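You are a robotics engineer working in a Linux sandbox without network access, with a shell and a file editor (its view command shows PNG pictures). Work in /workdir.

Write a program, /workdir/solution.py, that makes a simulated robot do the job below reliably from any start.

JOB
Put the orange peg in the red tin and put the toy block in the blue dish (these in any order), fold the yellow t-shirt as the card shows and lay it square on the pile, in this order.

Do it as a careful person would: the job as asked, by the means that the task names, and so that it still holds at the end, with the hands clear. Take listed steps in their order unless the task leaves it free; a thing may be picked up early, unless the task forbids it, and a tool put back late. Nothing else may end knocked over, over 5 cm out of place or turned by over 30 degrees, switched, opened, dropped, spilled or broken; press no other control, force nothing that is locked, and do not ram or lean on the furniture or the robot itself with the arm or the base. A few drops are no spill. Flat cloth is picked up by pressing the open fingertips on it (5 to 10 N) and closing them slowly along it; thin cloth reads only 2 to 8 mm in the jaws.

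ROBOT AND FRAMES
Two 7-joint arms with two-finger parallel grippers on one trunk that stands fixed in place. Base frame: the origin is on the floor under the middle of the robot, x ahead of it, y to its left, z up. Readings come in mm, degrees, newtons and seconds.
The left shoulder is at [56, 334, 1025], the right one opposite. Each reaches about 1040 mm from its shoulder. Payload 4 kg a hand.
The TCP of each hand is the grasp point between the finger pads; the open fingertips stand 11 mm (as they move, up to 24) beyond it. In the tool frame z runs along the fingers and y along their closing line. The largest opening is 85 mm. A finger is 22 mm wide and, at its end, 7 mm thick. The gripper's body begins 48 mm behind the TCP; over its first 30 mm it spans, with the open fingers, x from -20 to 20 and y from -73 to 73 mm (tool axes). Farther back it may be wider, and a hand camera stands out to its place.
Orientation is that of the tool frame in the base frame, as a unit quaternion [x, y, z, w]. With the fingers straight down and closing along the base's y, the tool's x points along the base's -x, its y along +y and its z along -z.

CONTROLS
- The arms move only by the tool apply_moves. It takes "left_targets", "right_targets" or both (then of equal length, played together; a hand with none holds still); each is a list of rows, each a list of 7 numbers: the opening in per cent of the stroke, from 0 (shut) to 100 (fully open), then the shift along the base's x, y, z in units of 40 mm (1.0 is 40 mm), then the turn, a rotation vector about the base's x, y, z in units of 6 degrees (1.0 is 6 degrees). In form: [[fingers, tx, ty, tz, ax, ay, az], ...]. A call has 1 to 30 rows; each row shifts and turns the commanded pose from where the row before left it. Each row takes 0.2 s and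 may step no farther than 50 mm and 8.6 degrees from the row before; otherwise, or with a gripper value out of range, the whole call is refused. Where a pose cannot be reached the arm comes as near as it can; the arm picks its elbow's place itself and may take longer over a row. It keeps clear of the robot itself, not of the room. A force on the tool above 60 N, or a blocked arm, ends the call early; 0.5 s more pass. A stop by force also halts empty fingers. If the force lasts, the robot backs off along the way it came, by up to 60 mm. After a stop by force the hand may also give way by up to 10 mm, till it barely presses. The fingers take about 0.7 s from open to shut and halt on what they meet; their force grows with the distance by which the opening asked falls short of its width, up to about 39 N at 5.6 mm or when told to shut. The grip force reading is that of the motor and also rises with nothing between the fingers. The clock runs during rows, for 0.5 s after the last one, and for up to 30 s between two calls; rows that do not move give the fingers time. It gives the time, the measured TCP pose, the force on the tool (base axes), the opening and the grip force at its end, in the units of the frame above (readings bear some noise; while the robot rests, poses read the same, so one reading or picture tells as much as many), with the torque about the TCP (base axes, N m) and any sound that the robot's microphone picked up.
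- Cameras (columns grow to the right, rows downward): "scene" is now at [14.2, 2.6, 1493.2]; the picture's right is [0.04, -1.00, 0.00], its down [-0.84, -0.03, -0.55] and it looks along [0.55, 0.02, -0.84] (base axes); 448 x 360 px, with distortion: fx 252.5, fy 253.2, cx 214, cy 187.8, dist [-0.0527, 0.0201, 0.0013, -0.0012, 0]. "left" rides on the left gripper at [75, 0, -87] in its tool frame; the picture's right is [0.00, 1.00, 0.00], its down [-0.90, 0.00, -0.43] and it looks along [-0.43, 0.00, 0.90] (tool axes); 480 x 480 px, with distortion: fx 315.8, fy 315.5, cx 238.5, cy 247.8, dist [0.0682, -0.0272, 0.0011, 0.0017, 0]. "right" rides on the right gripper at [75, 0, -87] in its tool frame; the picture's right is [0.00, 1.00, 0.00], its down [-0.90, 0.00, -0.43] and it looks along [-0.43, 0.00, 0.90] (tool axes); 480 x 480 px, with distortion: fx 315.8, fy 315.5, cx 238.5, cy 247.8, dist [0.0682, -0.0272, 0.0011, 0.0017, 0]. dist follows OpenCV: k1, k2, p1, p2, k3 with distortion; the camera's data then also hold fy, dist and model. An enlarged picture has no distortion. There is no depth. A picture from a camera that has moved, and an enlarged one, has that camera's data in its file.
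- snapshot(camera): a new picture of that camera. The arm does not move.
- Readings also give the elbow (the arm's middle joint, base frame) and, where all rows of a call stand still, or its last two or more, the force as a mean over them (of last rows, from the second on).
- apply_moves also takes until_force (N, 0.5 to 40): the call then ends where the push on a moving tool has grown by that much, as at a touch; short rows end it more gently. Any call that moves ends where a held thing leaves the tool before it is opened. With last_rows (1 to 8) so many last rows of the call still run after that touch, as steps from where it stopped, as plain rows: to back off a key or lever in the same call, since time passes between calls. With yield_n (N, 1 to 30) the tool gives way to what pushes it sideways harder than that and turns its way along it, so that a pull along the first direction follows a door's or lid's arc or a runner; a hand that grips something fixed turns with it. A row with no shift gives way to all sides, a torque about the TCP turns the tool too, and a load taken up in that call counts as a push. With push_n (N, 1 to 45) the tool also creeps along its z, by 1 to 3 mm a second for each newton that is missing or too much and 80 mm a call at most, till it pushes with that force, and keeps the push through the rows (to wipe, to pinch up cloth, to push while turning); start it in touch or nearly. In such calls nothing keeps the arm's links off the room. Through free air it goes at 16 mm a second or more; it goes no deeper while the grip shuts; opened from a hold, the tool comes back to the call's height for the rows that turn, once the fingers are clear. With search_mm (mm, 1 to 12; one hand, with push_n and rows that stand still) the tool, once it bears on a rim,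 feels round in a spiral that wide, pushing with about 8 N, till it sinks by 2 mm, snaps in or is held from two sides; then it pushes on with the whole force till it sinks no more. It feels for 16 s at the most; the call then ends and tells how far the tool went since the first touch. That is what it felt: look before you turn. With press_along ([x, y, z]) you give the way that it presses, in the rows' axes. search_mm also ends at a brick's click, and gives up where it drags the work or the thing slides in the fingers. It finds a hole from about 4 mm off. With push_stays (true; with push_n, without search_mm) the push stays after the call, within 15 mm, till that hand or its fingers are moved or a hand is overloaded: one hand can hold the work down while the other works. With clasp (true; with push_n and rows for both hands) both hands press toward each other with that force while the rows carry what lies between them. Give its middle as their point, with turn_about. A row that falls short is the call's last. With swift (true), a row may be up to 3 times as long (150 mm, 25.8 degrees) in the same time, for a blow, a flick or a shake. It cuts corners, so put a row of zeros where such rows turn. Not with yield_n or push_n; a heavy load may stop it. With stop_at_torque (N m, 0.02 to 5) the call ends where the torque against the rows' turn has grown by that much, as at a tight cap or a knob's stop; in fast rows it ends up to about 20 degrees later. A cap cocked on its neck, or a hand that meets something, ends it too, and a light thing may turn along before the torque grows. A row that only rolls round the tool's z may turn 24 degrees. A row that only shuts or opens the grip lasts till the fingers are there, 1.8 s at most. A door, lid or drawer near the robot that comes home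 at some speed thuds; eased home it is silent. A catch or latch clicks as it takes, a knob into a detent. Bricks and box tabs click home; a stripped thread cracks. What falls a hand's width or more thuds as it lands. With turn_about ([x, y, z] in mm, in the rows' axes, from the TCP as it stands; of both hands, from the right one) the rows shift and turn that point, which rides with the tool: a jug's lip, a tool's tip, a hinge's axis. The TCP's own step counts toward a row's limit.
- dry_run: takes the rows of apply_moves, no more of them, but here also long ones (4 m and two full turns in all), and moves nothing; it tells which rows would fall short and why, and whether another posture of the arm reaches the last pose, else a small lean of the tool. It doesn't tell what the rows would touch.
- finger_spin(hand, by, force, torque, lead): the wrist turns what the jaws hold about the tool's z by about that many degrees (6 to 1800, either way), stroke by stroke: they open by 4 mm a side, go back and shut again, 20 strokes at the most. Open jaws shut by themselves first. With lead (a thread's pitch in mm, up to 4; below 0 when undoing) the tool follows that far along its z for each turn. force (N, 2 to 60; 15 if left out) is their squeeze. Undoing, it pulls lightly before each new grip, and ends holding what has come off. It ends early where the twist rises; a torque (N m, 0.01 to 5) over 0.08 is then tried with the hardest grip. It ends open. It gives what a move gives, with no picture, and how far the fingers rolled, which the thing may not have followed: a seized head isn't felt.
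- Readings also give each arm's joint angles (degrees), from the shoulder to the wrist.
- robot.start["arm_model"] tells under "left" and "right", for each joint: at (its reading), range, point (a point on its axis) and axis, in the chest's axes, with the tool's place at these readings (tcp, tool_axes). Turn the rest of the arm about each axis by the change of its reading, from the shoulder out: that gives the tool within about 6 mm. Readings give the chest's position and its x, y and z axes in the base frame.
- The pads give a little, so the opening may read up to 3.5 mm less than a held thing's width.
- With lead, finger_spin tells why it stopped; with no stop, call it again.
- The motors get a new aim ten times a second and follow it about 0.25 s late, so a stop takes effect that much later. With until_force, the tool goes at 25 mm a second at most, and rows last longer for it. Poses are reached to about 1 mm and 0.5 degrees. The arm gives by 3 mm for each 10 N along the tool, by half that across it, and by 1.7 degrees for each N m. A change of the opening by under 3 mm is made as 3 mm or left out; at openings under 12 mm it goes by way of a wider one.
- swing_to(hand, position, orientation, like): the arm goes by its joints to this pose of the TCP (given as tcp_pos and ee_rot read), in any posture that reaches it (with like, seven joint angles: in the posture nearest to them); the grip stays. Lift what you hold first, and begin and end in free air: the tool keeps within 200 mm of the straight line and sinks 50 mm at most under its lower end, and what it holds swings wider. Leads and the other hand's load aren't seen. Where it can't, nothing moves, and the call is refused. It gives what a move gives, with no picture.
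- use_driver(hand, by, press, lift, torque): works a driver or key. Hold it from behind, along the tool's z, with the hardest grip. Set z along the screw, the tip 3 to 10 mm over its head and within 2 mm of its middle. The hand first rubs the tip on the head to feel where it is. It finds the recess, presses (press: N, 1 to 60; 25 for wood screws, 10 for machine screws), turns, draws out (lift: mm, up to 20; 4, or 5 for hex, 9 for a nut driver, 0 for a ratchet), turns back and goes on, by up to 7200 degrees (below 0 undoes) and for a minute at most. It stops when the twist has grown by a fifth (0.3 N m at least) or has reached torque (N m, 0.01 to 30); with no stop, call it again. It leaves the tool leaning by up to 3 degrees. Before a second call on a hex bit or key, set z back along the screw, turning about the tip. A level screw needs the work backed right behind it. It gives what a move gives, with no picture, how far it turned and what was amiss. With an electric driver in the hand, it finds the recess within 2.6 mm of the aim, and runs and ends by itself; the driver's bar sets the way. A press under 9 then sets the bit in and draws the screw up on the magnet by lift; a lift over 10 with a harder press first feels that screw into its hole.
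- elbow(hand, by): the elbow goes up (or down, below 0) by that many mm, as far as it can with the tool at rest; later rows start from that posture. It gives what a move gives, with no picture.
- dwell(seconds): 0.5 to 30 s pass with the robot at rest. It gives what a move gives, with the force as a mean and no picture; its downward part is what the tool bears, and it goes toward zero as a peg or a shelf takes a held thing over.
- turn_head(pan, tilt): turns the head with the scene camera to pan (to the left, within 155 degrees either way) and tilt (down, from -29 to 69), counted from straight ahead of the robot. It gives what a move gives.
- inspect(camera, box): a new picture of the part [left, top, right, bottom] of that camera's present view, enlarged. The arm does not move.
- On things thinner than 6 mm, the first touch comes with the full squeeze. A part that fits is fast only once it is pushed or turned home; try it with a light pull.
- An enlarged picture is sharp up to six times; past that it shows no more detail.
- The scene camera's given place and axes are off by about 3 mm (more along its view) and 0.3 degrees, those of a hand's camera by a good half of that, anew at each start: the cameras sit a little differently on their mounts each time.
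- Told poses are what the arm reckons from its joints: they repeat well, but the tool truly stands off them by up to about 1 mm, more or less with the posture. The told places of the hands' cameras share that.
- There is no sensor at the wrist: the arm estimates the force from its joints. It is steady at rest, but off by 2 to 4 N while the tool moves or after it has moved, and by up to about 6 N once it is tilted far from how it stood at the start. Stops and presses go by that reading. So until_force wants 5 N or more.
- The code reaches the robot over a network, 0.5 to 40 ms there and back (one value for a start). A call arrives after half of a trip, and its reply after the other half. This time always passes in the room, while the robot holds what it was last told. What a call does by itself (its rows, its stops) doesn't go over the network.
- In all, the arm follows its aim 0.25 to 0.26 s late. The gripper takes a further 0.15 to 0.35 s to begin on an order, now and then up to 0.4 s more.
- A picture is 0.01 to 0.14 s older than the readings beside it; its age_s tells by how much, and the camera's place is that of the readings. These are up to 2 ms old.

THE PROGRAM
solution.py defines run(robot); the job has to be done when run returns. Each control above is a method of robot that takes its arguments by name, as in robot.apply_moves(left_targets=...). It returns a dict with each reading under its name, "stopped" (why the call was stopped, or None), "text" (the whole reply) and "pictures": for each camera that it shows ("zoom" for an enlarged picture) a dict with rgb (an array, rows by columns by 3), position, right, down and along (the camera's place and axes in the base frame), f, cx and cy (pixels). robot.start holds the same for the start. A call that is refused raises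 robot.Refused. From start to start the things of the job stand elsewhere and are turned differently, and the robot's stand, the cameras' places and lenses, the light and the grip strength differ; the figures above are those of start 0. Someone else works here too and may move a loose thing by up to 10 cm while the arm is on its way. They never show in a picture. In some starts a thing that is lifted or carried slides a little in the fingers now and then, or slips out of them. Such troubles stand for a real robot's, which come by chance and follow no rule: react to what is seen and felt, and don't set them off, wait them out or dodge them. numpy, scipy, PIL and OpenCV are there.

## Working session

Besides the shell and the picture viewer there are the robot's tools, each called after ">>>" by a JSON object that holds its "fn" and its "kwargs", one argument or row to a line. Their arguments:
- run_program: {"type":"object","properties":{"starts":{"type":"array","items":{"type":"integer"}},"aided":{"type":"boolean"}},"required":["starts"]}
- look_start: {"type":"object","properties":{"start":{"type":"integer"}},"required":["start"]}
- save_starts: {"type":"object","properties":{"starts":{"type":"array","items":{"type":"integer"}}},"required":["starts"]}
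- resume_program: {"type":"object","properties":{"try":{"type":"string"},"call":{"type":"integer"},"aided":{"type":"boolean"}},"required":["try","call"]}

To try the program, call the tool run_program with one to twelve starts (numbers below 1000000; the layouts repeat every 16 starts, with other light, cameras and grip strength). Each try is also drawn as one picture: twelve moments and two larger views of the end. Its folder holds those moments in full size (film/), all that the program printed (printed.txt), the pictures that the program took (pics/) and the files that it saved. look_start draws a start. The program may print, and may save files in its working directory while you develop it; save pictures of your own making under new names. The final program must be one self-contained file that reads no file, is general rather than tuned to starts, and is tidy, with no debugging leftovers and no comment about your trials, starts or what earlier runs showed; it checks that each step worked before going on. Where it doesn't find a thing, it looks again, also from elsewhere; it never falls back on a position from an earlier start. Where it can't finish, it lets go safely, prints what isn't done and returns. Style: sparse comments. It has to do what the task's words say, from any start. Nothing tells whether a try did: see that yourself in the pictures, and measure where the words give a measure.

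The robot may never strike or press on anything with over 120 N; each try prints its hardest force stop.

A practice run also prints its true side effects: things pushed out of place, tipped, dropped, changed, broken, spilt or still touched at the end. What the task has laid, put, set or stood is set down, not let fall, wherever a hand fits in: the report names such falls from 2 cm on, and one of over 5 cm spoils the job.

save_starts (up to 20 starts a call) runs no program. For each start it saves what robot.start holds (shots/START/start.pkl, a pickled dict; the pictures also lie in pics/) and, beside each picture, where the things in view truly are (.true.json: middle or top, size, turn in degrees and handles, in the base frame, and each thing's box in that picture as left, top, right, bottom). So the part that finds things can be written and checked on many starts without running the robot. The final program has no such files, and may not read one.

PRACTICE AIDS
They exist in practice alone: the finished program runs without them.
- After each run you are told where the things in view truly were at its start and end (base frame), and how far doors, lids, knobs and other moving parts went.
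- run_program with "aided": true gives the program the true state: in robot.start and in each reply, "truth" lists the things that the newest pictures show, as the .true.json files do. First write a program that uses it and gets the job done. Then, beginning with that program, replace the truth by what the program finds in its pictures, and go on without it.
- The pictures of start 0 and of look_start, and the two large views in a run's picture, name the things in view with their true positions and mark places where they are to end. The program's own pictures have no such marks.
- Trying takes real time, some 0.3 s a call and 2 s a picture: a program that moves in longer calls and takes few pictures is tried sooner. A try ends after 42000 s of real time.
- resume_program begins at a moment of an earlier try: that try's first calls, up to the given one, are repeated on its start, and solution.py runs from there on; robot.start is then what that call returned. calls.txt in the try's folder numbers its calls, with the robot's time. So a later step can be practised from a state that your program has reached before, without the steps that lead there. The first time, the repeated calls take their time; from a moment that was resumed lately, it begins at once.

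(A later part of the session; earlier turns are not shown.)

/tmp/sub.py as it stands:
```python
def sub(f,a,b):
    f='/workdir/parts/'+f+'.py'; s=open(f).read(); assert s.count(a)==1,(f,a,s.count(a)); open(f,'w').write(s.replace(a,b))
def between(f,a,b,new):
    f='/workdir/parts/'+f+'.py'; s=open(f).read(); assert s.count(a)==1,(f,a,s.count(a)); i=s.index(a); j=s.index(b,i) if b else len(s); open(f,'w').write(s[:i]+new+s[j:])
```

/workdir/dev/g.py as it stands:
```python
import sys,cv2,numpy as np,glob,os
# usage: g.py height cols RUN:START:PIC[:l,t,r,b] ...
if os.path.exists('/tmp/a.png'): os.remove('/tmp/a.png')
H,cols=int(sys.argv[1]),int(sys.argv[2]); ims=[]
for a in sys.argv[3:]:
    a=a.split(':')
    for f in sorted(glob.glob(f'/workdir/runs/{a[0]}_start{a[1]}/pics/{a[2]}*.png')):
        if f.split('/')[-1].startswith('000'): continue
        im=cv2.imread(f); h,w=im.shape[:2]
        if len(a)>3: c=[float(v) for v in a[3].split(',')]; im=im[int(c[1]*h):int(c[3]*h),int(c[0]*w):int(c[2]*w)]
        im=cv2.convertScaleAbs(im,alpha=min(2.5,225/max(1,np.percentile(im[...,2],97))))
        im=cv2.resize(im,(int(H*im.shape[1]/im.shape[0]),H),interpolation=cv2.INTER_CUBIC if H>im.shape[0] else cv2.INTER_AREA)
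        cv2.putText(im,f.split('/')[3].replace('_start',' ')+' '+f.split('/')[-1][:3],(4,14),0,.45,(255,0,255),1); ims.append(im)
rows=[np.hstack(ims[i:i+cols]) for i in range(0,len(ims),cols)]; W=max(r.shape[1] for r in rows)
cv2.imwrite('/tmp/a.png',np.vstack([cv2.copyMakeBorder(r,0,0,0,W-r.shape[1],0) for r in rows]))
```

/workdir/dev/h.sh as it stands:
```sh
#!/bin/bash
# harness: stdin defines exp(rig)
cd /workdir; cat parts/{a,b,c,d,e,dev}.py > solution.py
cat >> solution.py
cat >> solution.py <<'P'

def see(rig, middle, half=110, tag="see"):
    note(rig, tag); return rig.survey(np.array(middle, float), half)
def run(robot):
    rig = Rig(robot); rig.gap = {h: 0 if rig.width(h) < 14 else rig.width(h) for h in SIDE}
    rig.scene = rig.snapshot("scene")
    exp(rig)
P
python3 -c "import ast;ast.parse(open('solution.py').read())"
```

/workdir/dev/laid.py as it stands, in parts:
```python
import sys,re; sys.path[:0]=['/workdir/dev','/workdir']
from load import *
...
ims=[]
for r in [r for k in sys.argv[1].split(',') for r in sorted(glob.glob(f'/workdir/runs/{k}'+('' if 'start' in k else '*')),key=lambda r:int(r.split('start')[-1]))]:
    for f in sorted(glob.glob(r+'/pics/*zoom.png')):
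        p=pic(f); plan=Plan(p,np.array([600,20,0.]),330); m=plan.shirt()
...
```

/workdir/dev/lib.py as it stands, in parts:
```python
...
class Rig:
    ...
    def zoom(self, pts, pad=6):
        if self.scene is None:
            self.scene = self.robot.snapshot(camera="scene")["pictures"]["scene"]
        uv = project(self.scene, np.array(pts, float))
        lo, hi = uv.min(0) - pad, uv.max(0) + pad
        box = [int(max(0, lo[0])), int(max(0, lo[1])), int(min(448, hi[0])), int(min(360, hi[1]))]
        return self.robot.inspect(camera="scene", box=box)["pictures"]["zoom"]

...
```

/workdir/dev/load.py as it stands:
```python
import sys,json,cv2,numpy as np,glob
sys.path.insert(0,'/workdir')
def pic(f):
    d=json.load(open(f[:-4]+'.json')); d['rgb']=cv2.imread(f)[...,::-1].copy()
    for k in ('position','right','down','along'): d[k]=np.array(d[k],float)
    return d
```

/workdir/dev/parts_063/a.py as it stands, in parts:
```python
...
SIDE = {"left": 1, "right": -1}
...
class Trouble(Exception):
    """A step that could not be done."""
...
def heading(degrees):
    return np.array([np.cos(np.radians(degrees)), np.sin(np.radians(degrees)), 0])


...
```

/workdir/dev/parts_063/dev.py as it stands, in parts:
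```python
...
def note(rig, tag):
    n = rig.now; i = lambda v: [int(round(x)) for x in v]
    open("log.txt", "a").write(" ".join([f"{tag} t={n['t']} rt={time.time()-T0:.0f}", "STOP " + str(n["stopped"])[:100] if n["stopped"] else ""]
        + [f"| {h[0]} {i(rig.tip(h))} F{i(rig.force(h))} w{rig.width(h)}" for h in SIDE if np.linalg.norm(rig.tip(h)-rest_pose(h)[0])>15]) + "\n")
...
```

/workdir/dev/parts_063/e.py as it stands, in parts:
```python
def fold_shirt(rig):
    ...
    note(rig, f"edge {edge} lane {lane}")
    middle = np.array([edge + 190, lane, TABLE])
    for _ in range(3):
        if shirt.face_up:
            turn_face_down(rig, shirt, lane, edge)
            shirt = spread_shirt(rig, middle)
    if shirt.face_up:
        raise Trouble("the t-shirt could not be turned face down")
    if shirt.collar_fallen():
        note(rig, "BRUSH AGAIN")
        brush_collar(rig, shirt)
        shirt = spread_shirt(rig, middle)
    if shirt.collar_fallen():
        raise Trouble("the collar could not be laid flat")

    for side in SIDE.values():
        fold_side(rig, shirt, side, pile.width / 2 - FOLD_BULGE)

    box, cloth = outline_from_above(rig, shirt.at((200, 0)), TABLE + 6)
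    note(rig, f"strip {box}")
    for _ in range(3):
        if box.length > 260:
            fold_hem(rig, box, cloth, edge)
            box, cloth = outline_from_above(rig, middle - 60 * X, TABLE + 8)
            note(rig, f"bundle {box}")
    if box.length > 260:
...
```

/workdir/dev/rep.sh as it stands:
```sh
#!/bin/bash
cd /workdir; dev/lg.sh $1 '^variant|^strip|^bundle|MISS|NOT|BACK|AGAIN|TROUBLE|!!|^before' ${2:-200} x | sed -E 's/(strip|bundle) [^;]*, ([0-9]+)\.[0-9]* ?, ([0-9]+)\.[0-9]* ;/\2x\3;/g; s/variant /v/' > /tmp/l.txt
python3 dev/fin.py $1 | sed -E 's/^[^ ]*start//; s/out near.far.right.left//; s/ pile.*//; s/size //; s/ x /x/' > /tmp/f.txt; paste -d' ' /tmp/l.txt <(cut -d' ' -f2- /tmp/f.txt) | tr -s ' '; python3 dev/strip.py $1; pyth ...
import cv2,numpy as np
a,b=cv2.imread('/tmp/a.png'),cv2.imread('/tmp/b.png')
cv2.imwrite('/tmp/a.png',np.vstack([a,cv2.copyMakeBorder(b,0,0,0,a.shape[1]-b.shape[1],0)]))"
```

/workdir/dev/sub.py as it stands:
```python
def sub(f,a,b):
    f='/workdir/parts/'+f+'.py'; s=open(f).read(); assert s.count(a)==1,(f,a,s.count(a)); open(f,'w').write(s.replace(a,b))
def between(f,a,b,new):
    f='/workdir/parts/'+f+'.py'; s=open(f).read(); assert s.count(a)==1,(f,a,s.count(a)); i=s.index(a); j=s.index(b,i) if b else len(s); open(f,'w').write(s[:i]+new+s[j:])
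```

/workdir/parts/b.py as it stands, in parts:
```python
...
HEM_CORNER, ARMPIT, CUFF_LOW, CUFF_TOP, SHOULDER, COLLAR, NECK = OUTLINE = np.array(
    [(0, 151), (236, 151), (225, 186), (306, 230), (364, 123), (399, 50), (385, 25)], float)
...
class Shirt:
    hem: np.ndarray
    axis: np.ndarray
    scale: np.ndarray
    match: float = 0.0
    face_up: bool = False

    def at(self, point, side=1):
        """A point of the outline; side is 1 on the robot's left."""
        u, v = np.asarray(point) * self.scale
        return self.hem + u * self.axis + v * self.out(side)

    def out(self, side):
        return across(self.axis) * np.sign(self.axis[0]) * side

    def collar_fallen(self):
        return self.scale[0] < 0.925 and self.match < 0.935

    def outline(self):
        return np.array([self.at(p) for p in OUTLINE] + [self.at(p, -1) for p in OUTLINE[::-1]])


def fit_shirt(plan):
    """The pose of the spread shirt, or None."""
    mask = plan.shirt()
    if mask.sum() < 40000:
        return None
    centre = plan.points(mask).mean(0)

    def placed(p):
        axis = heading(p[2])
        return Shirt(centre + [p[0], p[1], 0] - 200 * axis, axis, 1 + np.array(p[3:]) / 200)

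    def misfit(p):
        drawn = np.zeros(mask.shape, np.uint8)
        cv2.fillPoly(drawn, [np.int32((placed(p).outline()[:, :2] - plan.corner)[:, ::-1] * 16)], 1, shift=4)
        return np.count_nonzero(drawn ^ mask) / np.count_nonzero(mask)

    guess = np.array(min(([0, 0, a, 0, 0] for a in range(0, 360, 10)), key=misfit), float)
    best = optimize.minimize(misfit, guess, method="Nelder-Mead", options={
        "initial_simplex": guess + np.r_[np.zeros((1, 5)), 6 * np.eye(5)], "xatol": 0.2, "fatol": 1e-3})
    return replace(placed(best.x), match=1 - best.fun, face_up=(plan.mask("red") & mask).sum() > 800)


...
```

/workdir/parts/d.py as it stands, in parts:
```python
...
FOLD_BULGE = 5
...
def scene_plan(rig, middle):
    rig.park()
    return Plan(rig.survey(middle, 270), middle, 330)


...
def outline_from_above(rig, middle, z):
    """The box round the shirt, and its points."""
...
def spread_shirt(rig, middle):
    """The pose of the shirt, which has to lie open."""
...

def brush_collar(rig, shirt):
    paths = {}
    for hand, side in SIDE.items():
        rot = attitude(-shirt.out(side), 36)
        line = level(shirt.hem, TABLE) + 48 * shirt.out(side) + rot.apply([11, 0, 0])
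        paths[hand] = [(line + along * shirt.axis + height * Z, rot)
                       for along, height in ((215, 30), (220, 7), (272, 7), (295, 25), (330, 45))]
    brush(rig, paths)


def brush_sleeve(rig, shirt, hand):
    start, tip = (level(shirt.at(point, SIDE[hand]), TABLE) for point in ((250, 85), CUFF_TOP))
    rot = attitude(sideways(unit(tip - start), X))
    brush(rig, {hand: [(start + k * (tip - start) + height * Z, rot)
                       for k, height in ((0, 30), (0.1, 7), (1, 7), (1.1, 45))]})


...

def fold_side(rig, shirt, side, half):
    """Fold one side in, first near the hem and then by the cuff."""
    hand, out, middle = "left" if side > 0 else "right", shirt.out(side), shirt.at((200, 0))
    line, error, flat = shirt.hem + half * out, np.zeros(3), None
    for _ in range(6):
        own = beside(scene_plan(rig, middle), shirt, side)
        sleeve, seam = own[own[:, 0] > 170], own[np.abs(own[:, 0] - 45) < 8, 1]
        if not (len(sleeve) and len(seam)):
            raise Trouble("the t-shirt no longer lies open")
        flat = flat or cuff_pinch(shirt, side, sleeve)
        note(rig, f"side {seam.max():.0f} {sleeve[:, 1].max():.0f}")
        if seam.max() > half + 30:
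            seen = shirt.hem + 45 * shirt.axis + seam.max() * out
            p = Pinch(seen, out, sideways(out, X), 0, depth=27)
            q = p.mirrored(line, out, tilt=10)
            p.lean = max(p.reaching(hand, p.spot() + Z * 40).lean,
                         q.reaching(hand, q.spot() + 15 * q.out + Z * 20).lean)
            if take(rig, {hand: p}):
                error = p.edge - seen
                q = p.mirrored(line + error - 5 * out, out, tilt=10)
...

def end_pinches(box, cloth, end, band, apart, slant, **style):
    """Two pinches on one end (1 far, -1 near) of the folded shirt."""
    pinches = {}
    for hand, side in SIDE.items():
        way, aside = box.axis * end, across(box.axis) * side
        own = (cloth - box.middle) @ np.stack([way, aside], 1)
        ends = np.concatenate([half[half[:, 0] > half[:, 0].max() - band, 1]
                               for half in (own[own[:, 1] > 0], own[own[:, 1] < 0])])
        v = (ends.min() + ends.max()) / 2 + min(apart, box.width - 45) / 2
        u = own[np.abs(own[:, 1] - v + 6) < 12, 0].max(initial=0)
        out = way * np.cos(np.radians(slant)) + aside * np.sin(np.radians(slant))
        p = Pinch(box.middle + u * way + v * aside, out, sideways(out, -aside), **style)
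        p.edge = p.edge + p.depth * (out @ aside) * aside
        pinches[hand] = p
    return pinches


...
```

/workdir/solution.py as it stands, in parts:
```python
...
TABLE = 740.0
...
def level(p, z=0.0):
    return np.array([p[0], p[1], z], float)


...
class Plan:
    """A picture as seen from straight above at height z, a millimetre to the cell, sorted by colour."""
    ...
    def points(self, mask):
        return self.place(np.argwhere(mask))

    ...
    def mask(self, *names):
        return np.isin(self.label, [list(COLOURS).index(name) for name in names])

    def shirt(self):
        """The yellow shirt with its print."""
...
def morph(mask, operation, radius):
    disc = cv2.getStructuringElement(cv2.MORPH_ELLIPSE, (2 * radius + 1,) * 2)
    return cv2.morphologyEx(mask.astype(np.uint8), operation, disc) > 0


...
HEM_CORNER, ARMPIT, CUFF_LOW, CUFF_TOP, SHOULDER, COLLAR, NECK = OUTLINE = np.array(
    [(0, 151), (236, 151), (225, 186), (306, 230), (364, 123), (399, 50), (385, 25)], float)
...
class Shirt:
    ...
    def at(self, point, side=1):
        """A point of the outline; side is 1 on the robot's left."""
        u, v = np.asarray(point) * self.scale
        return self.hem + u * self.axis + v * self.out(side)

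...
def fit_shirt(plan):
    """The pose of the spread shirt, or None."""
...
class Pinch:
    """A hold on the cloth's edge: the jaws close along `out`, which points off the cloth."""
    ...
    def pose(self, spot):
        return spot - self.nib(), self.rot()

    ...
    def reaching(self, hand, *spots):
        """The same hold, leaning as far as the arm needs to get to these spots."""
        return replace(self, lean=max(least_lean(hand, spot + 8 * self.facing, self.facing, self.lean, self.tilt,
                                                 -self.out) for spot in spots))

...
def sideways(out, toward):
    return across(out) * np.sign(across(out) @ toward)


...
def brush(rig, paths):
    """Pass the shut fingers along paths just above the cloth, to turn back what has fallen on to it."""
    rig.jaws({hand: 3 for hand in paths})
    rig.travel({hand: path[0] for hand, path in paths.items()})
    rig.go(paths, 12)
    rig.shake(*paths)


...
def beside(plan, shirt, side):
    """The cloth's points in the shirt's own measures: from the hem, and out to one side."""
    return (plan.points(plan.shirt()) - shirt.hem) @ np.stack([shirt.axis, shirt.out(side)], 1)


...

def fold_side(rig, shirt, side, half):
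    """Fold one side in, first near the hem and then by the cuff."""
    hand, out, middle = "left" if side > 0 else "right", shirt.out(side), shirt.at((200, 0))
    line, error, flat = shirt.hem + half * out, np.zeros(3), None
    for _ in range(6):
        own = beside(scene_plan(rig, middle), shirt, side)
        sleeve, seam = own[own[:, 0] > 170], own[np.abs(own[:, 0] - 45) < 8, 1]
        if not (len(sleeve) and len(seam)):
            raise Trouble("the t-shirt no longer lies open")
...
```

>>> {"fn": "resume_program", "kwargs": {
  "try": "063_start91",
  "call": 122
}}

```text
start 91: the program ran to its end; ended at 187 s after 10 calls; force stops 0; side effects: none; picture: runs/068_start91/film.png
truly, at the start (base frame, mm): orange peg middle [473.0, 322.0, 748.0], turned -24.0 degrees; red tin top [655.0, 385.0, 744.0], turned -90.0 degrees; toy block middle [561.0, -155.0, 756.0], turned -71.0 degrees; blue dish top [770.0, -289.0, 744.0], turned 100.0 degrees; yellow t-shirt middle [625.0, 40.0, 742.0], its own corners (two of the hem, then the upper outer ends) [[420.0, 191.0, 742.0], [420.0, -111.0, 743.0], [726.0, -190.0, 743.0], [726.0, 270.0, 743.0]], the middle of its top edge [805.0, 40.0, 742.0], 100% lying open; folded green t-shirt middle [530.0, -330.0, 791.0], turned -90.0 degrees; folded cream t-shirt middle [532.0, -325.0, 770.0], turned -89.0 degrees; folded blue t-shirt middle [527.0, -331.0, 750.0], turned -91.0 degrees; red tin middle [655.0, 385.0, 760.0], turned -90.0 degrees
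truly, at the end (base frame, mm): orange peg middle [657.0, 383.0, 752.0], turned 3.0 degrees; red tin top [655.0, 385.0, 744.0], turned -90.0 degrees; toy block middle [768.0, -290.0, 760.0], turned -86.0 degrees; blue dish top [770.0, -289.0, 744.0], turned 100.0 degrees; yellow t-shirt middle [578.0, -6.0, 748.0], its own corners (two of the hem, then the upper outer ends) [[763.0, 34.0, 755.0], [756.0, -32.0, 772.0], [507.0, -196.0, 754.0], [476.0, -19.0, 769.0]], the middle of its top edge [407.0, 15.0, 742.0], 67% lying open; folded green t-shirt middle [530.0, -330.0, 791.0], turned -90.0 degrees; folded cream t-shirt middle [532.0, -325.0, 770.0], turned -89.0 degrees; folded blue t-shirt middle [527.0, -331.0, 750.0], turned -91.0 degrees; red tin middle [655.0, 385.0, 760.0], turned -90.0 degrees
```

```bash
cd /workdir && grep -E '^(shirt|stroke|side|offset)' runs/066_start84/log.txt | cut -c1-170; cat runs/068_start91/log.txt; python3 dev/g.py 250 5 '066:84:*zoom:.1,.1,.9,.9' '067:86:*zoom:.1,.1,.9,.9' '068:91:*zoom'
```

```text
shirt Shirt(hem=array([752.63,  12.31, 743.  ]), axis=array([-1.  ,  0.01,  0.  ]), scale=array([0.92, 0.95]), match=np.float64(0.9584954954954955), face_up=np.False_) t=
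stroke t=123.3 rt=242  | l [478, 57, 754] F[-2, 2, 2] w30.4 | r [478, -29, 748] F[-1, -2, 3] w30.4
shirt Shirt(hem=array([740.41,   2.78, 743.  ]), axis=array([-1.  ,  0.02,  0.  ]), scale=array([0.94, 0.94]), match=np.float64(0.9534796540428608), face_up=np.False_) t=
side 144 210 t=129.3 rt=265 
offset [3.5] t=135.7 rt=270  | l [702, 139, 784] F[0, 2, 2] w36.5
side 78 209 t=152.4 rt=346 
offset [-0.5] t=158.7 rt=351  | l [517, 204, 784] F[0, 2, 1] w30.1
side 78 90 t=176.8 rt=460 
side 144 224 t=176.8 rt=461 
offset [0.5] t=182.8 rt=465  | r [696, -131, 784] F[-1, -1, 0] w36.5
side 85 206 t=198.9 rt=551 
offset [-9.5] t=204.5 rt=557  | r [508, -184, 784] F[1, -2, 1] w30.4
side 85 93 t=222.3 rt=692 
over t=178.4 rt=24  | r [743, -36, 753] F[0, -1, 2] w3.2
open t=179.8 rt=33  | r [744, -36, 753] F[0, -2, 1] w25.2
up t=181.1 rt=40  | r [739, -19, 804] F[2, -2, 2] w25.2
shaken t=183.0 rt=42  | r [739, -19, 832] F[0, -1, -1] w40.0
parked t=187.2 rt=45 
```

View /tmp/a.png

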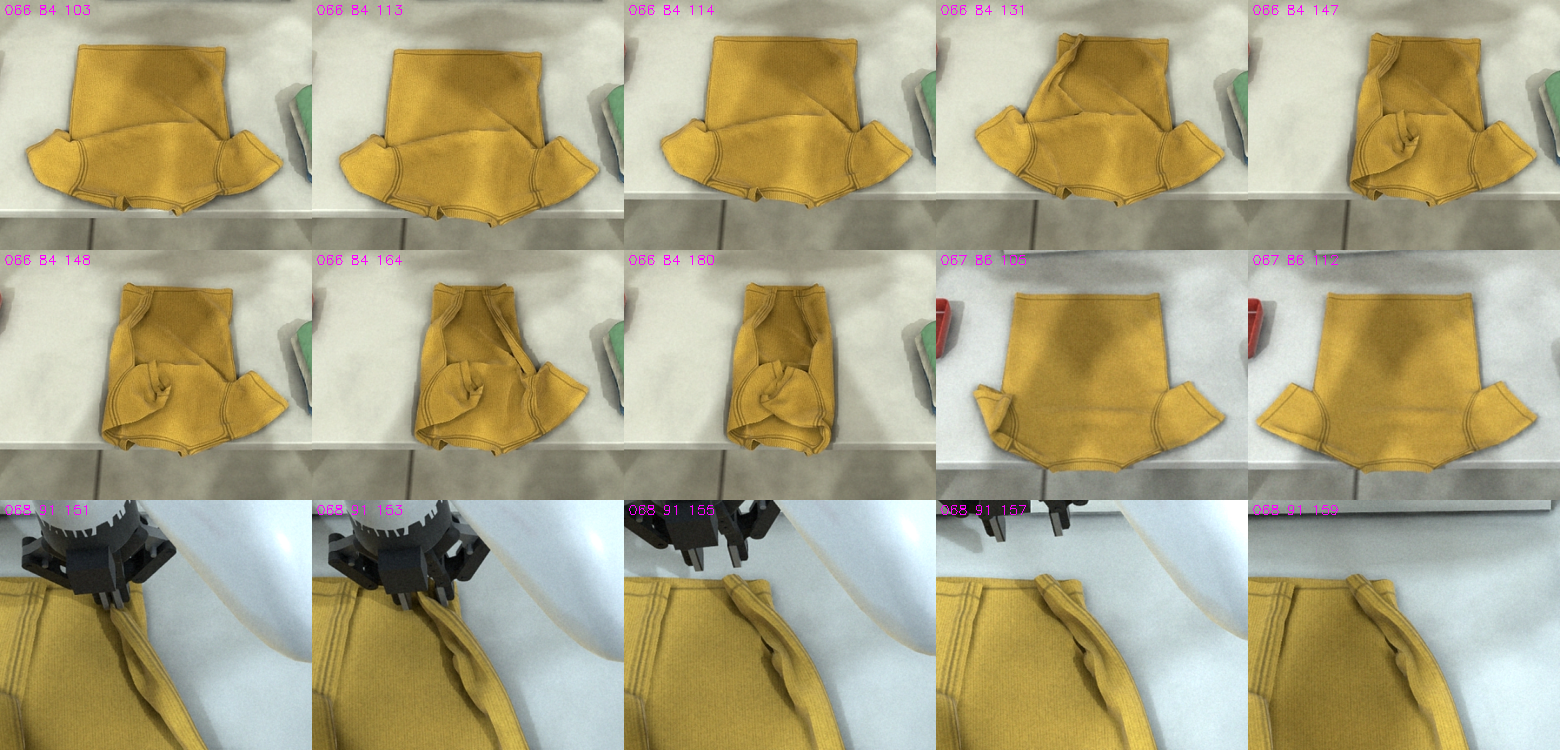

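```bash
cd /workdir && cat > dev/prof.py <<'E'
import sys,re; sys.path[:0]=['/workdir/dev','/workdir']
from load import *
from solution import *
for r in [r for k in sys.argv[1].split(',') for r in sorted(glob.glob(f'/workdir/runs/{k}'+('' if 'start' in k else '*')),key=lambda r:int(r.split('start')[-1]))]:
    s=None; last=None
    for f in sorted(glob.glob(r+'/pics/*zoom.png')):
        if int(f.split('/')[-1][:3])<90: continue
        p=pic(f); plan=Plan(p,np.array([600,20,0.]),330); m=plan.shirt()
        if s is None:
            if m.sum()<80000 or (plan.mask('red')&morph(m,cv2.MORPH_DILATE,25)).sum()>2500: continue
            s=fit_shirt(plan); c=plan.points(m); tips=[int(np.linalg.norm(c-s.at(CUFF_TOP,d),axis=1).min()) for d in (1,-1)]
        elif m.sum()>50000: last=plan
    if last is None: continue
    o=[]
    for d in (1,-1):
        own=beside(last,s,d); o.append(' '.join('%3d'%(own[np.abs(own[:,0]-u)<20,1].max(initial=0)-85) for u in range(20,360,40)))
    print(r.split('/')[-1].replace('_start',' '),tips,' | '.join(o))
E
python3 dev/prof.py 063,060
```

```text
063 84 [20, 1]   6   6  13  13   9   3  -2  -6 -13 |  -5   2   8   8   6   3   2  -1  -6
063 85 [0, 0]   0   0   1   0   0  -2  -6  -7  -7 |  -5   1   2   1   1   0  -2  -5  -4
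063 86 [47, 0]  -9  -8   5  11   8   5  -5 -20 -44 |   0   0   0   0  -2  -3  -4  -6  -7
063 87 [0, 0]  -5  -3  -2  -1  -3  -6  -9 -10 -14 |   1   1   1   2   3   3   1   0  -3
063 88 [0, 1]  -4  -3  -2   0  -1  -3  -5  -5 -11 |  -7  -2   0   0   1   1   1   0   5
063 89 [0, 7]  -2  -1  -1  -1  -3  -6  -9 -11 -12 |  -8  -4  -5  -4  -3  -3  -3  -3  -2
063 90 [0, 10]  -1   0   0  -2  -2  -5  -5  -1   0 |  -3  -1   3   5   6   6   6   9   9
063 91 [0, 5]   3   4   4   3   0  -4  -9  -6  -6 |  33  20   4   1   0  -2  -2   0  -2
063 92 [0, 0] -11  -7  -6  -5  -5  -3   1   2   0 |  -1   1   3   3   2   0  -3  -6  -9
063 93 [0, 0] -10  -7  -5  -3  -3  -3  -3  -3  -7 |  -2   1   2   2   1   2   1   3   0
063 94 [0, 2]  -5  -3  -1  -2  -3  -6  -7  -7  -9 |  -6  -1   0   0   1   0  -1  -4 -10
060 55 [0, 9]  -4  -3  -3  -4  -7  -9  -4  -4  -4 |  -8  -5  -3   1   4   7   7   7   4
060 59 [0, 10]  -6  -1   0   0  -3  -5  -5  -3  -3 |   7   9  12  12  10   7   4  -2  -6
060 61 [0, 0]  -8  -2  -1  -1  -1  -2  -1   0  -2 |  -3   1   3   3   3   2   1   0  -2
060 64 [0, 0]  -8  -4  -2  -1  -1  -3  -4  -5  -6 |  -4  -2  -1   0  -1  -2  -4  -4  -6
060 67 [0, 10]  -9  -5  -3  -1  -1  -4  -5  -4  -6 |  -5   0   4   7   8   8   7   3   0
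060 68 [0, 0]  -3  -1  -1  -1  -4  -6 -10 -10  -9 |  -9  -4  -2  -1   0   0   1   1   0
060 70 [0, 0]   1   4   1  -2  -4  -4  -6  -8 -11 |  -4  -2  -2  -3  -5  -6  -8  -9  -5
060 71 [0, 14]  -9  -9  -9 -10 -10 -11 -13 -12 -14 |  -6  -2   4   7   9  10  10   9   8
060 72 [0, 0]  -3   0   1   2   0  -1  -3  -3  -7 |  -9  -6  -6  -5  -4  -4  -5  -6  -5
060 73 [0, 0]  -5  -4  -2  -1  -1  -1  -2  -3  -4 |  -5  -2  -1   0   0   0   0   0   0
060 76 [0, 2]  -4  -3  -4  -4  -6  -9 -11  -7  -7 |   2   3   4   6   8   8   6   4   4
060 82 [0, 1]  -1   1   3   4   3   2   0   0  -2 |   0   9  13  13  12   9   8   5   2
```

```bash
cd /workdir && grep -n inspect runs/063_start84/calls.txt | sed -n 10,22p | cut -d: -f2 | tr '\n' ';'; cd dev; python3 - <<'E'
from sub import *
sub('d','''def fold_side(rig''','''def tuck(rig, hand, place, out, bulge):
    """Roll a fold that stands out from its place back in."""
    p = Pinch(place, out, sideways(out, X), 0, 0)
    spots = [level(place + aside * out, TABLE + height) for aside, height in
             ((bulge + 22, 30), (bulge + 20, 5), (4, 6), (-25, 14), (-40, 20), (-45, 45))]
    brush(rig, {hand: [p.reaching(hand, *spots).pose(spot) for spot in spots]})


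def fold_side(rig''')
E
cd ..; python3 - <<'E'
import sys; sys.path[:0]=['/workdir/dev','/workdir']
from load import *
from solution import *
for s in (84,91): print(fit_shirt(Plan(pic(f'/workdir/runs/063_start{s}/pics/101_zoom.png'),np.array([600,0,0.]),330)))
E
```

```text
65 83.2 s inspect;83 115.2 s inspect;84 115.5 s inspect;98 137.5 s inspect;112 161.2 s inspect;113 161.4 s inspect;127 184.6 s inspect;141 210.6 s inspect;163 248.6 s inspect;176 268.8 s inspect;179 278.7 s inspect;181 280.5 s inspect;185 283.8 s inspect;Shirt(hem=array([752.88,  11.37, 743.  ]), axis=array([-1.,  0.,  0.]), scale=array([0.92, 0.95]), match=np.float64(0.9586087050476311), face_up=np.False_)
Shirt(hem=array([781.62,   6.5 , 743.  ]), axis=array([-1.  ,  0.04,  0.  ]), scale=array([0.95, 0.97]), match=np.float64(0.958105045995671), face_up=np.False_)
```

```bash
cd /workdir && dev/h.sh <<'E'
def exp(rig):
    t = rig.now["t"]; m = np.array([585, 0, TABLE])
    shirt = Shirt(np.array([752.9, 11.4, 743]), heading(180), np.ones(2)) if t < 220 else Shirt(np.array([781.6, 6.5, 743]), heading(177.7), np.ones(2))
    for hand, side in SIDE.items():
        for _ in range(3):
            own = beside(scene_plan(rig, m), shirt, side); body = own[own[:, 0] < 300]
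            note(rig, ' '.join('%3d'%(own[np.abs(own[:,0]-u)<20,1].max(initial=0)-85) for u in range(20,360,40)))
            v = body[:, 1].max(); u = max(20, np.median(body[body[:, 1] > v - 2, 0]))
            if v - 85 < 7.5: break
            tuck(rig, hand, shirt.at((u, 85), side), shirt.out(side), v - 85)
    outline_from_above(rig, shirt.at((200, 0)), TABLE + 6)
E
```

```text
(no output)
```

>>> {"fn": "resume_program", "kwargs": {
  "try": "063_start84",
  "call": 141
}}

```text
start 84: the program ran to its end; ended at 245 s after 17 calls; force stops 0; side effects: none; picture: runs/069_start84/film.png
truly, at the start (base frame, mm): orange peg middle [518.0, 287.0, 748.0], turned 12.0 degrees; red tin top [655.0, 385.0, 744.0], turned -90.0 degrees; toy block middle [693.0, -256.0, 756.0], turned 173.0 degrees; blue dish top [695.0, -370.0, 744.0], turned -90.0 degrees; yellow t-shirt middle [616.0, 59.0, 742.0], its own corners (two of the hem, then the upper outer ends) [[406.0, 203.0, 742.0], [416.0, -98.0, 742.0], [725.0, -167.0, 743.0], [709.0, 293.0, 743.0]], the middle of its top edge [796.0, 65.0, 742.0], 100% lying open; folded green t-shirt middle [531.0, -330.0, 791.0], turned -90.0 degrees; folded cream t-shirt middle [532.0, -325.0, 770.0], turned -89.0 degrees; folded blue t-shirt middle [527.0, -331.0, 750.0], turned -91.0 degrees; red tin middle [655.0, 385.0, 760.0], turned -90.0 degrees; blue dish middle [695.0, -370.0, 750.0], turned -90.0 degrees
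truly, at the end (base frame, mm): orange peg middle [659.0, 384.0, 752.0], turned 1.0 degrees; red tin top [655.0, 385.0, 744.0], turned -90.0 degrees; toy block middle [695.0, -370.0, 760.0], turned 87.0 degrees; blue dish top [695.0, -370.0, 744.0], turned -90.0 degrees; yellow t-shirt middle [568.0, 12.0, 750.0], its own corners (two of the hem, then the upper outer ends) [[748.0, 49.0, 758.0], [735.0, 0.0, 755.0], [496.0, 64.0, 762.0], [523.0, -12.0, 760.0]], the middle of its top edge [407.0, 15.0, 742.0], 49% lying open; folded green t-shirt middle [531.0, -330.0, 791.0], turned -90.0 degrees; folded cream t-shirt middle [532.0, -325.0, 770.0], turned -89.0 degrees; folded blue t-shirt middle [527.0, -331.0, 750.0], turned -91.0 degrees; blue dish middle [695.0, -370.0, 750.0], turned -90.0 degrees; red tin middle [655.0, 385.0, 760.0], turned -90.0 degrees
```

>>> {"fn": "resume_program", "kwargs": {
  "try": "063_start91",
  "call": 155
}}

```text
start 91: the program ran to its end; ended at 255 s after 11 calls; force stops 0; side effects: none; picture: runs/070_start91/film.png
truly, at the start (base frame, mm): orange peg middle [473.0, 322.0, 748.0], turned -24.0 degrees; red tin top [655.0, 385.0, 744.0], turned -90.0 degrees; toy block middle [561.0, -155.0, 756.0], turned -71.0 degrees; blue dish top [770.0, -289.0, 744.0], turned 100.0 degrees; yellow t-shirt middle [625.0, 40.0, 742.0], its own corners (two of the hem, then the upper outer ends) [[420.0, 191.0, 742.0], [420.0, -111.0, 743.0], [726.0, -190.0, 743.0], [726.0, 270.0, 743.0]], the middle of its top edge [805.0, 40.0, 742.0], 100% lying open; folded green t-shirt middle [530.0, -330.0, 791.0], turned -90.0 degrees; folded cream t-shirt middle [532.0, -325.0, 770.0], turned -89.0 degrees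; folded blue t-shirt middle [527.0, -331.0, 750.0], turned -91.0 degrees; red tin middle [655.0, 385.0, 760.0], turned -90.0 degrees
truly, at the end (base frame, mm): orange peg middle [657.0, 383.0, 752.0], turned 3.0 degrees; red tin top [655.0, 385.0, 744.0], turned -90.0 degrees; toy block middle [768.0, -290.0, 760.0], turned -86.0 degrees; blue dish top [770.0, -289.0, 744.0], turned 100.0 degrees; yellow t-shirt middle [579.0, 16.0, 750.0], its own corners (two of the hem, then the upper outer ends) [[764.0, 38.0, 755.0], [763.0, -38.0, 758.0], [492.0, 58.0, 773.0], [477.0, -20.0, 759.0]], the middle of its top edge [409.0, 12.0, 742.0], 52% lying open; folded green t-shirt middle [530.0, -330.0, 791.0], turned -90.0 degrees; folded cream t-shirt middle [532.0, -325.0, 770.0], turned -89.0 degrees; folded blue t-shirt middle [527.0, -331.0, 750.0], turned -91.0 degrees; blue dish middle [770.0, -289.0, 750.0], turned 100.0 degrees; red tin middle [655.0, 385.0, 760.0], turned -90.0 degrees; folding card middle [960.0, -3.0, 873.0], turned -89.0 degrees
```

```bash
cd /workdir && cat runs/069_start84/log.txt runs/070_start91/log.txt | cut -c1-120; python3 dev/g.py 330 7 '069:84:*zoom:.3,.15,.7,.85' '069:84:*right' '070:91:*zoom:.3,.15,.7,.85' '070:91:*right'
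```

```text
  6   6  13  13  10   4  -1  -5 -11 t=210.6 rt=352 
  1  -3  -7  -9  -3  -3  -3  -3 -11 t=225.6 rt=399 
 -5   2   8   9   6   3   1  -2  -8 t=225.6 rt=399 
 -6   0   1   1   2   3   1  -2  -8 t=241.0 rt=441 
  3   4   4   3   0  -4 -10  -7  -8 t=234.8 rt=254 
 33  20   4   1   1  -1  -2   0  -2 t=234.8 rt=255 
 -7  -1   0   1   0  -1  -1   0  -2 t=250.9 rt=290 
```

View /tmp/a.png

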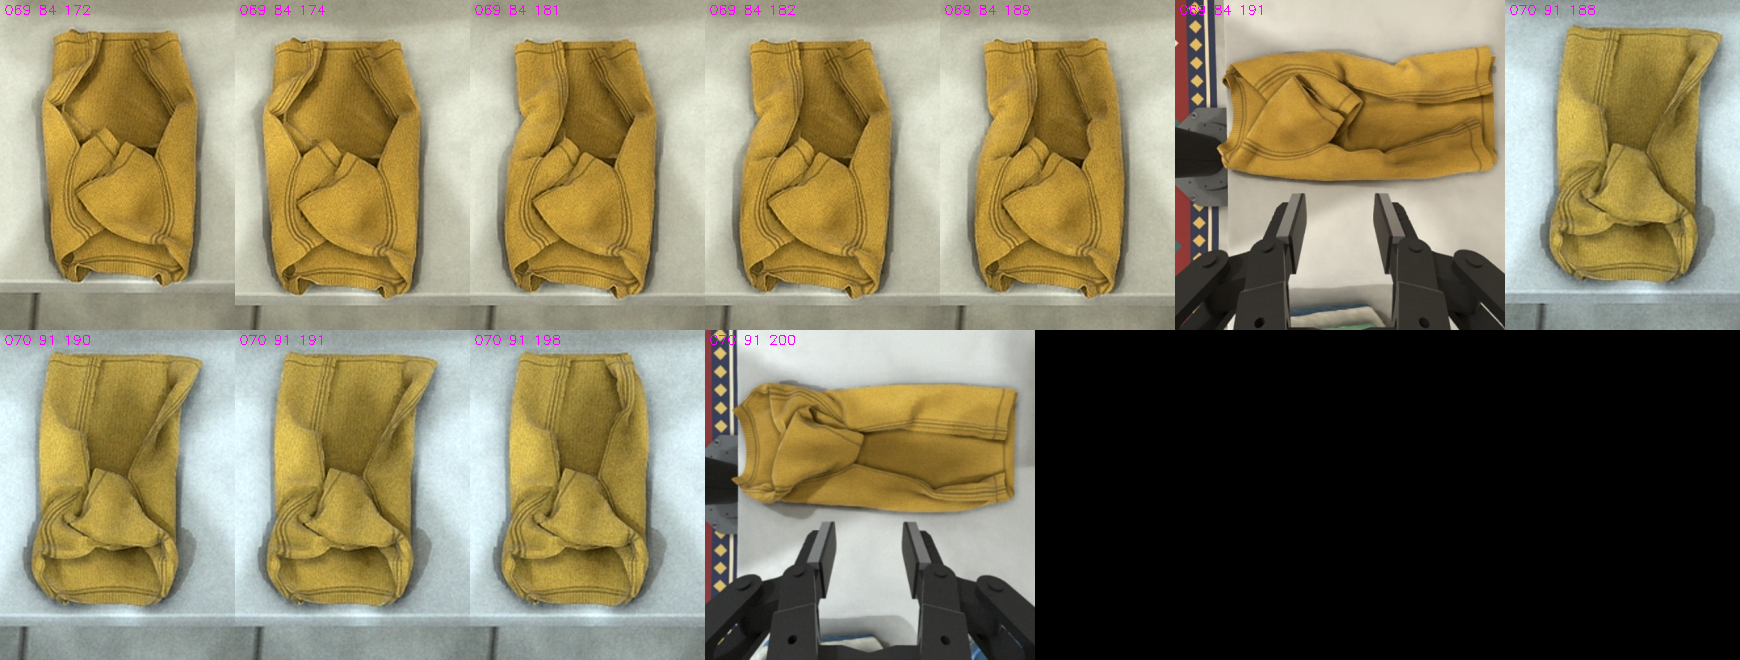

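```bash
cd /workdir && cd dev && python3 - <<'E'
from sub import *
sub('d','((215, 30), (220, 7), (272, 7), (295, 25), (330, 45))','((160, 30), (165, 7), (end - 70, 7), (end - 10, 9), (end + 15, 40))')
sub('d','''def brush_collar(rig, shirt):
    paths = {}''','''def brush_collar(rig, shirt):
    paths, end = {}, COLLAR[0] * shirt.scale[0]''')
E
cd ..; dev/h.sh <<'E'
def exp(rig):
    m = np.array([585, 0, TABLE])
    shirt = spread_shirt(rig, m)
    brush_collar(rig, shirt)
    shirt = spread_shirt(rig, m)
E
```

```text
(no output)
```

>>> {"fn": "resume_program", "kwargs": {
  "try": "063_start84",
  "call": 82
}}

```text
start 84: the program ran to its end; ended at 132 s after 8 calls; force stops 0; side effects: none; picture: runs/071_start84/film.png
truly, at the start (base frame, mm): orange peg middle [518.0, 287.0, 748.0], turned 12.0 degrees; red tin top [655.0, 385.0, 744.0], turned -90.0 degrees; toy block middle [693.0, -256.0, 756.0], turned 173.0 degrees; blue dish top [695.0, -370.0, 744.0], turned -90.0 degrees; yellow t-shirt middle [616.0, 59.0, 742.0], its own corners (two of the hem, then the upper outer ends) [[406.0, 203.0, 742.0], [416.0, -98.0, 742.0], [725.0, -167.0, 743.0], [709.0, 293.0, 743.0]], the middle of its top edge [796.0, 65.0, 742.0], 100% lying open; folded green t-shirt middle [531.0, -330.0, 791.0], turned -90.0 degrees; folded cream t-shirt middle [532.0, -325.0, 770.0], turned -89.0 degrees; folded blue t-shirt middle [527.0, -331.0, 750.0], turned -91.0 degrees; red tin middle [655.0, 385.0, 760.0], turned -90.0 degrees; blue dish middle [695.0, -370.0, 750.0], turned -90.0 degrees
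truly, at the end (base frame, mm): orange peg middle [659.0, 384.0, 752.0], turned 1.0 degrees; red tin top [655.0, 385.0, 744.0], turned -90.0 degrees; toy block middle [695.0, -370.0, 760.0], turned 87.0 degrees; blue dish top [695.0, -370.0, 744.0], turned -90.0 degrees; yellow t-shirt middle [464.0, 19.0, 725.0], its own corners (two of the hem, then the upper outer ends) [[611.0, 152.0, 752.0], [668.0, -60.0, 759.0], [421.0, -210.0, 753.0], [390.0, 205.0, 647.0]], the middle of its top edge [387.0, -25.0, 632.0], 68% lying open; folded green t-shirt middle [531.0, -330.0, 791.0], turned -90.0 degrees; folded cream t-shirt middle [532.0, -325.0, 770.0], turned -89.0 degrees; folded blue t-shirt middle [527.0, -331.0, 750.0], turned -91.0 degrees; red tin middle [655.0, 385.0, 760.0], turned -90.0 degrees; blue dish middle [695.0, -370.0, 750.0], turned -90.0 degrees
```

>>> {"fn": "resume_program", "kwargs": {
  "try": "063_start91",
  "call": 82
}}

```text
start 91: the program ran to its end; ended at 134 s after 8 calls; force stops 0; side effects: none; picture: runs/072_start91/film.png
truly, at the start (base frame, mm): orange peg middle [473.0, 322.0, 748.0], turned -24.0 degrees; red tin top [655.0, 385.0, 744.0], turned -90.0 degrees; toy block middle [561.0, -155.0, 756.0], turned -71.0 degrees; blue dish top [770.0, -289.0, 744.0], turned 100.0 degrees; yellow t-shirt middle [625.0, 40.0, 742.0], its own corners (two of the hem, then the upper outer ends) [[420.0, 191.0, 742.0], [420.0, -111.0, 743.0], [726.0, -190.0, 743.0], [726.0, 270.0, 743.0]], the middle of its top edge [805.0, 40.0, 742.0], 100% lying open; folded green t-shirt middle [530.0, -330.0, 791.0], turned -90.0 degrees; folded cream t-shirt middle [532.0, -325.0, 770.0], turned -89.0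 degrees; folded blue t-shirt middle [527.0, -331.0, 750.0], turned -91.0 degrees; red tin middle [655.0, 385.0, 760.0], turned -90.0 degrees
truly, at the end (base frame, mm): orange peg middle [657.0, 383.0, 752.0], turned 3.0 degrees; red tin top [655.0, 385.0, 744.0], turned -90.0 degrees; toy block middle [768.0, -290.0, 760.0], turned -86.0 degrees; blue dish top [770.0, -289.0, 744.0], turned 100.0 degrees; yellow t-shirt middle [460.0, 27.0, 721.0], its own corners (two of the hem, then the upper outer ends) [[610.0, 160.0, 757.0], [664.0, -61.0, 746.0], [395.0, -208.0, 746.0], [373.0, 212.0, 640.0]], the middle of its top edge [384.0, -10.0, 619.0], 67% lying open; folded green t-shirt middle [530.0, -330.0, 791.0], turned -90.0 degrees; folded cream t-shirt middle [532.0, -325.0, 770.0], turned -89.0 degrees; folded blue t-shirt middle [527.0, -331.0, 750.0], turned -91.0 degrees; red tin middle [655.0, 385.0, 760.0], turned -90.0 degrees
```

```bash
cd /workdir && cat runs/071_start84/log.txt runs/072_start91/log.txt | cut -c1-150; python3 dev/g.py 300 7 '071:84:*zoom:.1,.1,.9,.9' '072:91:*zoom:.1,.1,.9,.9'
```

```text
shirt Shirt(hem=array([753.25,  11.35, 743.  ]), axis=array([-1.  ,  0.01,  0.  ]), scale=array([0.92, 0.95]), match=np.float64(0.9589702477998865), f
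shirt Shirt(hem=array([643.04,  51.35, 743.  ]), axis=array([-0.98, -0.21,  0.  ]), scale=array([0.83, 0.88]), match=np.float64(0.8918407289761607), f
shirt Shirt(hem=array([781.1,   7.6, 743. ]), axis=array([-1.  ,  0.04,  0.  ]), scale=array([0.95, 0.96]), match=np.float64(0.9602327508922681), face
shirt Shirt(hem=array([651.45,  57.71, 743.  ]), axis=array([-0.99, -0.16,  0.  ]), scale=array([0.83, 0.94]), match=np.float64(0.8470162904301792), f
```

View /tmp/a.png

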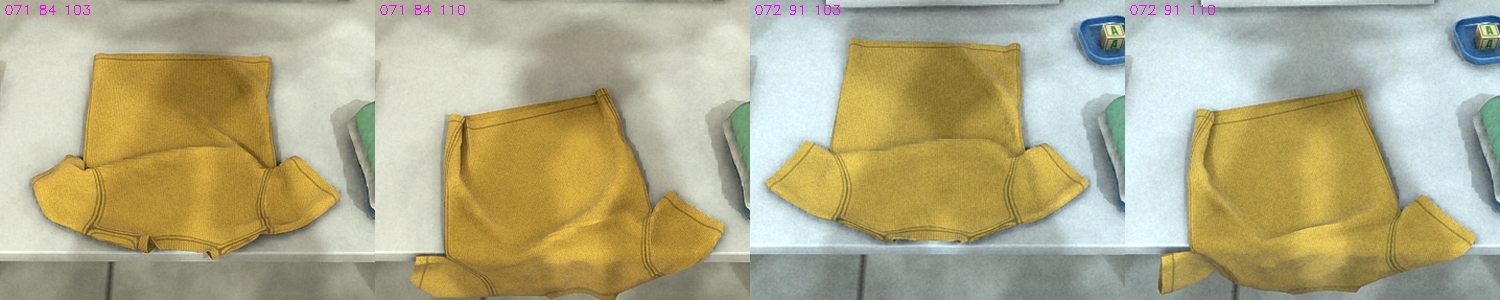

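```bash
cd /workdir/dev && python3 - <<'E'
from sub import *
sub('d','((160, 30), (165, 7), (end - 70, 7), (end - 10, 9), (end + 15, 40))','((215, 30), (220, 7), (272, 7), (295, 25), (330, 45))')
sub('d','''def brush_collar(rig, shirt):
    paths, end = {}, COLLAR[0] * shirt.scale[0]''','''def brush_collar(rig, shirt):
    paths = {}''')
sub('d','((250, 85), CUFF_TOP)','((255, 95), CUFF_TOP)')
sub('d','((0, 30), (0.1, 7), (1, 7), (1.1, 45))','((0, 30), (0.05, 12), (0.5, 10), (1, 10), (1.1, 45))')
sub('d','((bulge + 22, 30), (bulge + 20, 5), (4, 6), (-25, 14), (-40, 20), (-45, 45))','((bulge + 22, 30), (bulge + 20, 5), (6, 6), (-18, 15), (-35, 22), (-40, 45))')
sub('d','if seam.max() > half + 30:','if seam.max() > half + 38:')
sub('d','''def end_pinches(''','''def straighten_side(rig, shirt, hand, half):
    """Tuck a folded side in wherever it bulges."""
    side = SIDE[hand]
    for tucks_left in (3, 2, 1, 0):
        own = beside(scene_plan(rig, shirt.at((200, 0))), shirt, side)
        own = own[own[:, 0] < 320]
        bulge = own[:, 1].max(initial=0) - half
        note(rig, f"bulge {bulge:.0f}")
        if bulge < (9 if tucks_left else 25):
            return
        if tucks_left:
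            along = max(20, np.median(own[own[:, 1] > half + bulge - 2, 0]))
            note(rig, f"TUCK {bulge:.0f} at {along:.0f}")
            tuck(rig, hand, shirt.hem + along * shirt.axis + half * shirt.out(side), shirt.out(side), bulge)
    raise Trouble("a side of the t-shirt does not stay folded")


def end_pinches(''')
sub('d','''def fold_side(rig, shirt, side, half):
    """Fold one side in, first near the hem and then by the cuff."""
    hand, out, middle = "left" if side > 0 else "right", shirt.out(side), shirt.at((200, 0))''','''def fold_side(rig, shirt, hand, half):
    """Fold one side in, first near the hem and then by the cuff."""
    side, out, middle = SIDE[hand], shirt.out(SIDE[hand]), shirt.at((200, 0))''')
sub('e','''    for side in SIDE.values():
        fold_side(rig, shirt, side, pile.width / 2 - FOLD_BULGE)
''','''    for step in (fold_side, straighten_side):
        for hand in SIDE:
            step(rig, shirt, hand, pile.width / 2 - FOLD_BULGE)
''')
sub('e','''    if shirt.collar_fallen():
        note(rig, "BRUSH AGAIN")''','''    for hand in 2 * list(SIDE):
        if hand in shirt.flipped_sleeves:
            note(rig, "SLEEVE AGAIN")
            brush_sleeve(rig, shirt, hand)
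            shirt = spread_shirt(rig, middle)
    if shirt.collar_fallen():
        note(rig, "BRUSH AGAIN")''')
sub('b','''    face_up: bool = False
''','''    face_up: bool = False
    flipped_sleeves: tuple = ()
''')
sub('b','''    centre = plan.points(mask).mean(0)
''','''    cloth = plan.points(mask)
    centre = cloth.mean(0)
''')
sub('b','''    return replace(placed(best.x), match=1 - best.fun, face_up=(plan.mask("red") & mask).sum() > 800)''','''    shirt = placed(best.x)
    flipped = tuple(hand for hand, side in SIDE.items()
                    if np.linalg.norm(cloth - shirt.at(CUFF_TOP, side), axis=1).min() > 27)
    return replace(shirt, match=1 - best.fun, face_up=(plan.mask("red") & mask).sum() > 800, flipped_sleeves=flipped)''')
E
cd ..; python3 dev/prof.py 044_start43,044_start50,057 | cut -c1-22 | tr '\n' ';'; cat dev/fin2.py dev/lg.sh; sed -i 's/|MISS|/|MISS|TUCK|/' dev/rep.sh
```

```text
044 43 [44, 0]   2   4;044 50 [22, 1]  -7  -6;057 55 [0, 3]  -5  -1 ;057 57 [0, 0]  -1   1 ;057 59 [0, 1]  -4  -2 ;057 61 [0, 0]   6   5 ;057 64 [0, 10]  -6  -2;057 67 [0, 0]  -4  -1 ;057 68 [0, 0] -13 -12 ;057 69 [0, 0]  -4  -1 ;057 70 [20, 0]  10  10;057 74 [0, 0]  -9  -7 ;057 76 [4, 0]  -5  -5 ;057 82 [0, 4]   2   2 ;import sys,re; sys.path[:0]=['/workdir/dev','/workdir']
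from load import *
from solution import *
# usage: fin2.py RUN: last hand picture against the true pile (199 x 180), and the last picture of tin and dish
ims=[]
for r in [r for k in sys.argv[1].split(',') for r in sorted(glob.glob(f'/workdir/runs/{k}*'),key=lambda r:int(r.split('start')[-1]))]:
    n=int(r.split('start')[-1])
    T={t['name']:t for t in json.load(open(f'/workdir/shots/{n%16}/pics/000_scene.true.json'))['things'] if 'centre' in t}['folded green t-shirt']
    pile=Box(level(T['centre'],801),heading(T['yaw']+90),199,180); p=pic(sorted(glob.glob(r+'/pics/*right.png'))[-1])
    plan=Plan(p,pile.middle,135,812); c=plan.points(plan.shirt())
    if len(c)>1000:
        own=(c-pile.middle)@np.stack([pile.axis,across(pile.axis)],1)
        ext=np.r_[-own[:,0].min()-99.5,own[:,0].max()-99.5,-own[:,1].min()-90,own[:,1].max()-90]; b=box_round(c).along(X)
        print(n,'near/far/right/left',ext.round().astype(int),'%d x %d'%(b.length,b.width),'turn %.0f'%(bearing(b.axis)-bearing(pile.axis)),'fill %.2f'%(len(c)/b.length/b.width))
    im=np.ascontiguousarray(plan.rgb[...,::-1]); im=cv2.convertScaleAbs(im,alpha=min(2,225/max(1,np.percentile(im[...,2],97))))
    cv2.polylines(im,[np.int32((pile.corners()[:,:2]-plan.corner)[:,::-1])],True,(255,0,0),1)
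    im=cv2.resize(im[::-1,::-1],(260,260),interpolation=cv2.INTER_CUBIC); cv2.putText(im,str(n),(4,14),0,0.55,(255,0,255),2); ims.append(im)
while len(ims)%6: ims.append(ims[0]*0)
cv2.imwrite('/tmp/a.png',np.vstack([np.hstack(ims[i:i+6]) for i in range(0,len(ims),6)]))
#!/bin/bash
# usage: lg.sh RUN regex [width]
for r in $(ls -d /workdir/runs/$1* | sort -t t -k4 -n | awk -F'start' '{print $2" "$0}' | sort -n | cut -d' ' -f2); do echo -n "${r##*start}: "; grep -E "$2" $r/log.txt | sed -E 's/ t=[0-9.]+ rt=[0-9]+ +/ /; s/array|np.float64|np\.|Box|Shirt|middle=|length=|width=|axis=|hem=|[][()]//g; s/([0-9]\.[0-9]{2})[0-9]+/\1/g; s/ +/ /g; s/ F[-0-9]+, [-0-9]+, / F/g' | ( [ -n "$4" ] && sed 's/|.*//' || cat ) | tr '\n' ';' | cut -c1-${3:-400}; echo; done | grep -v '^$'
```

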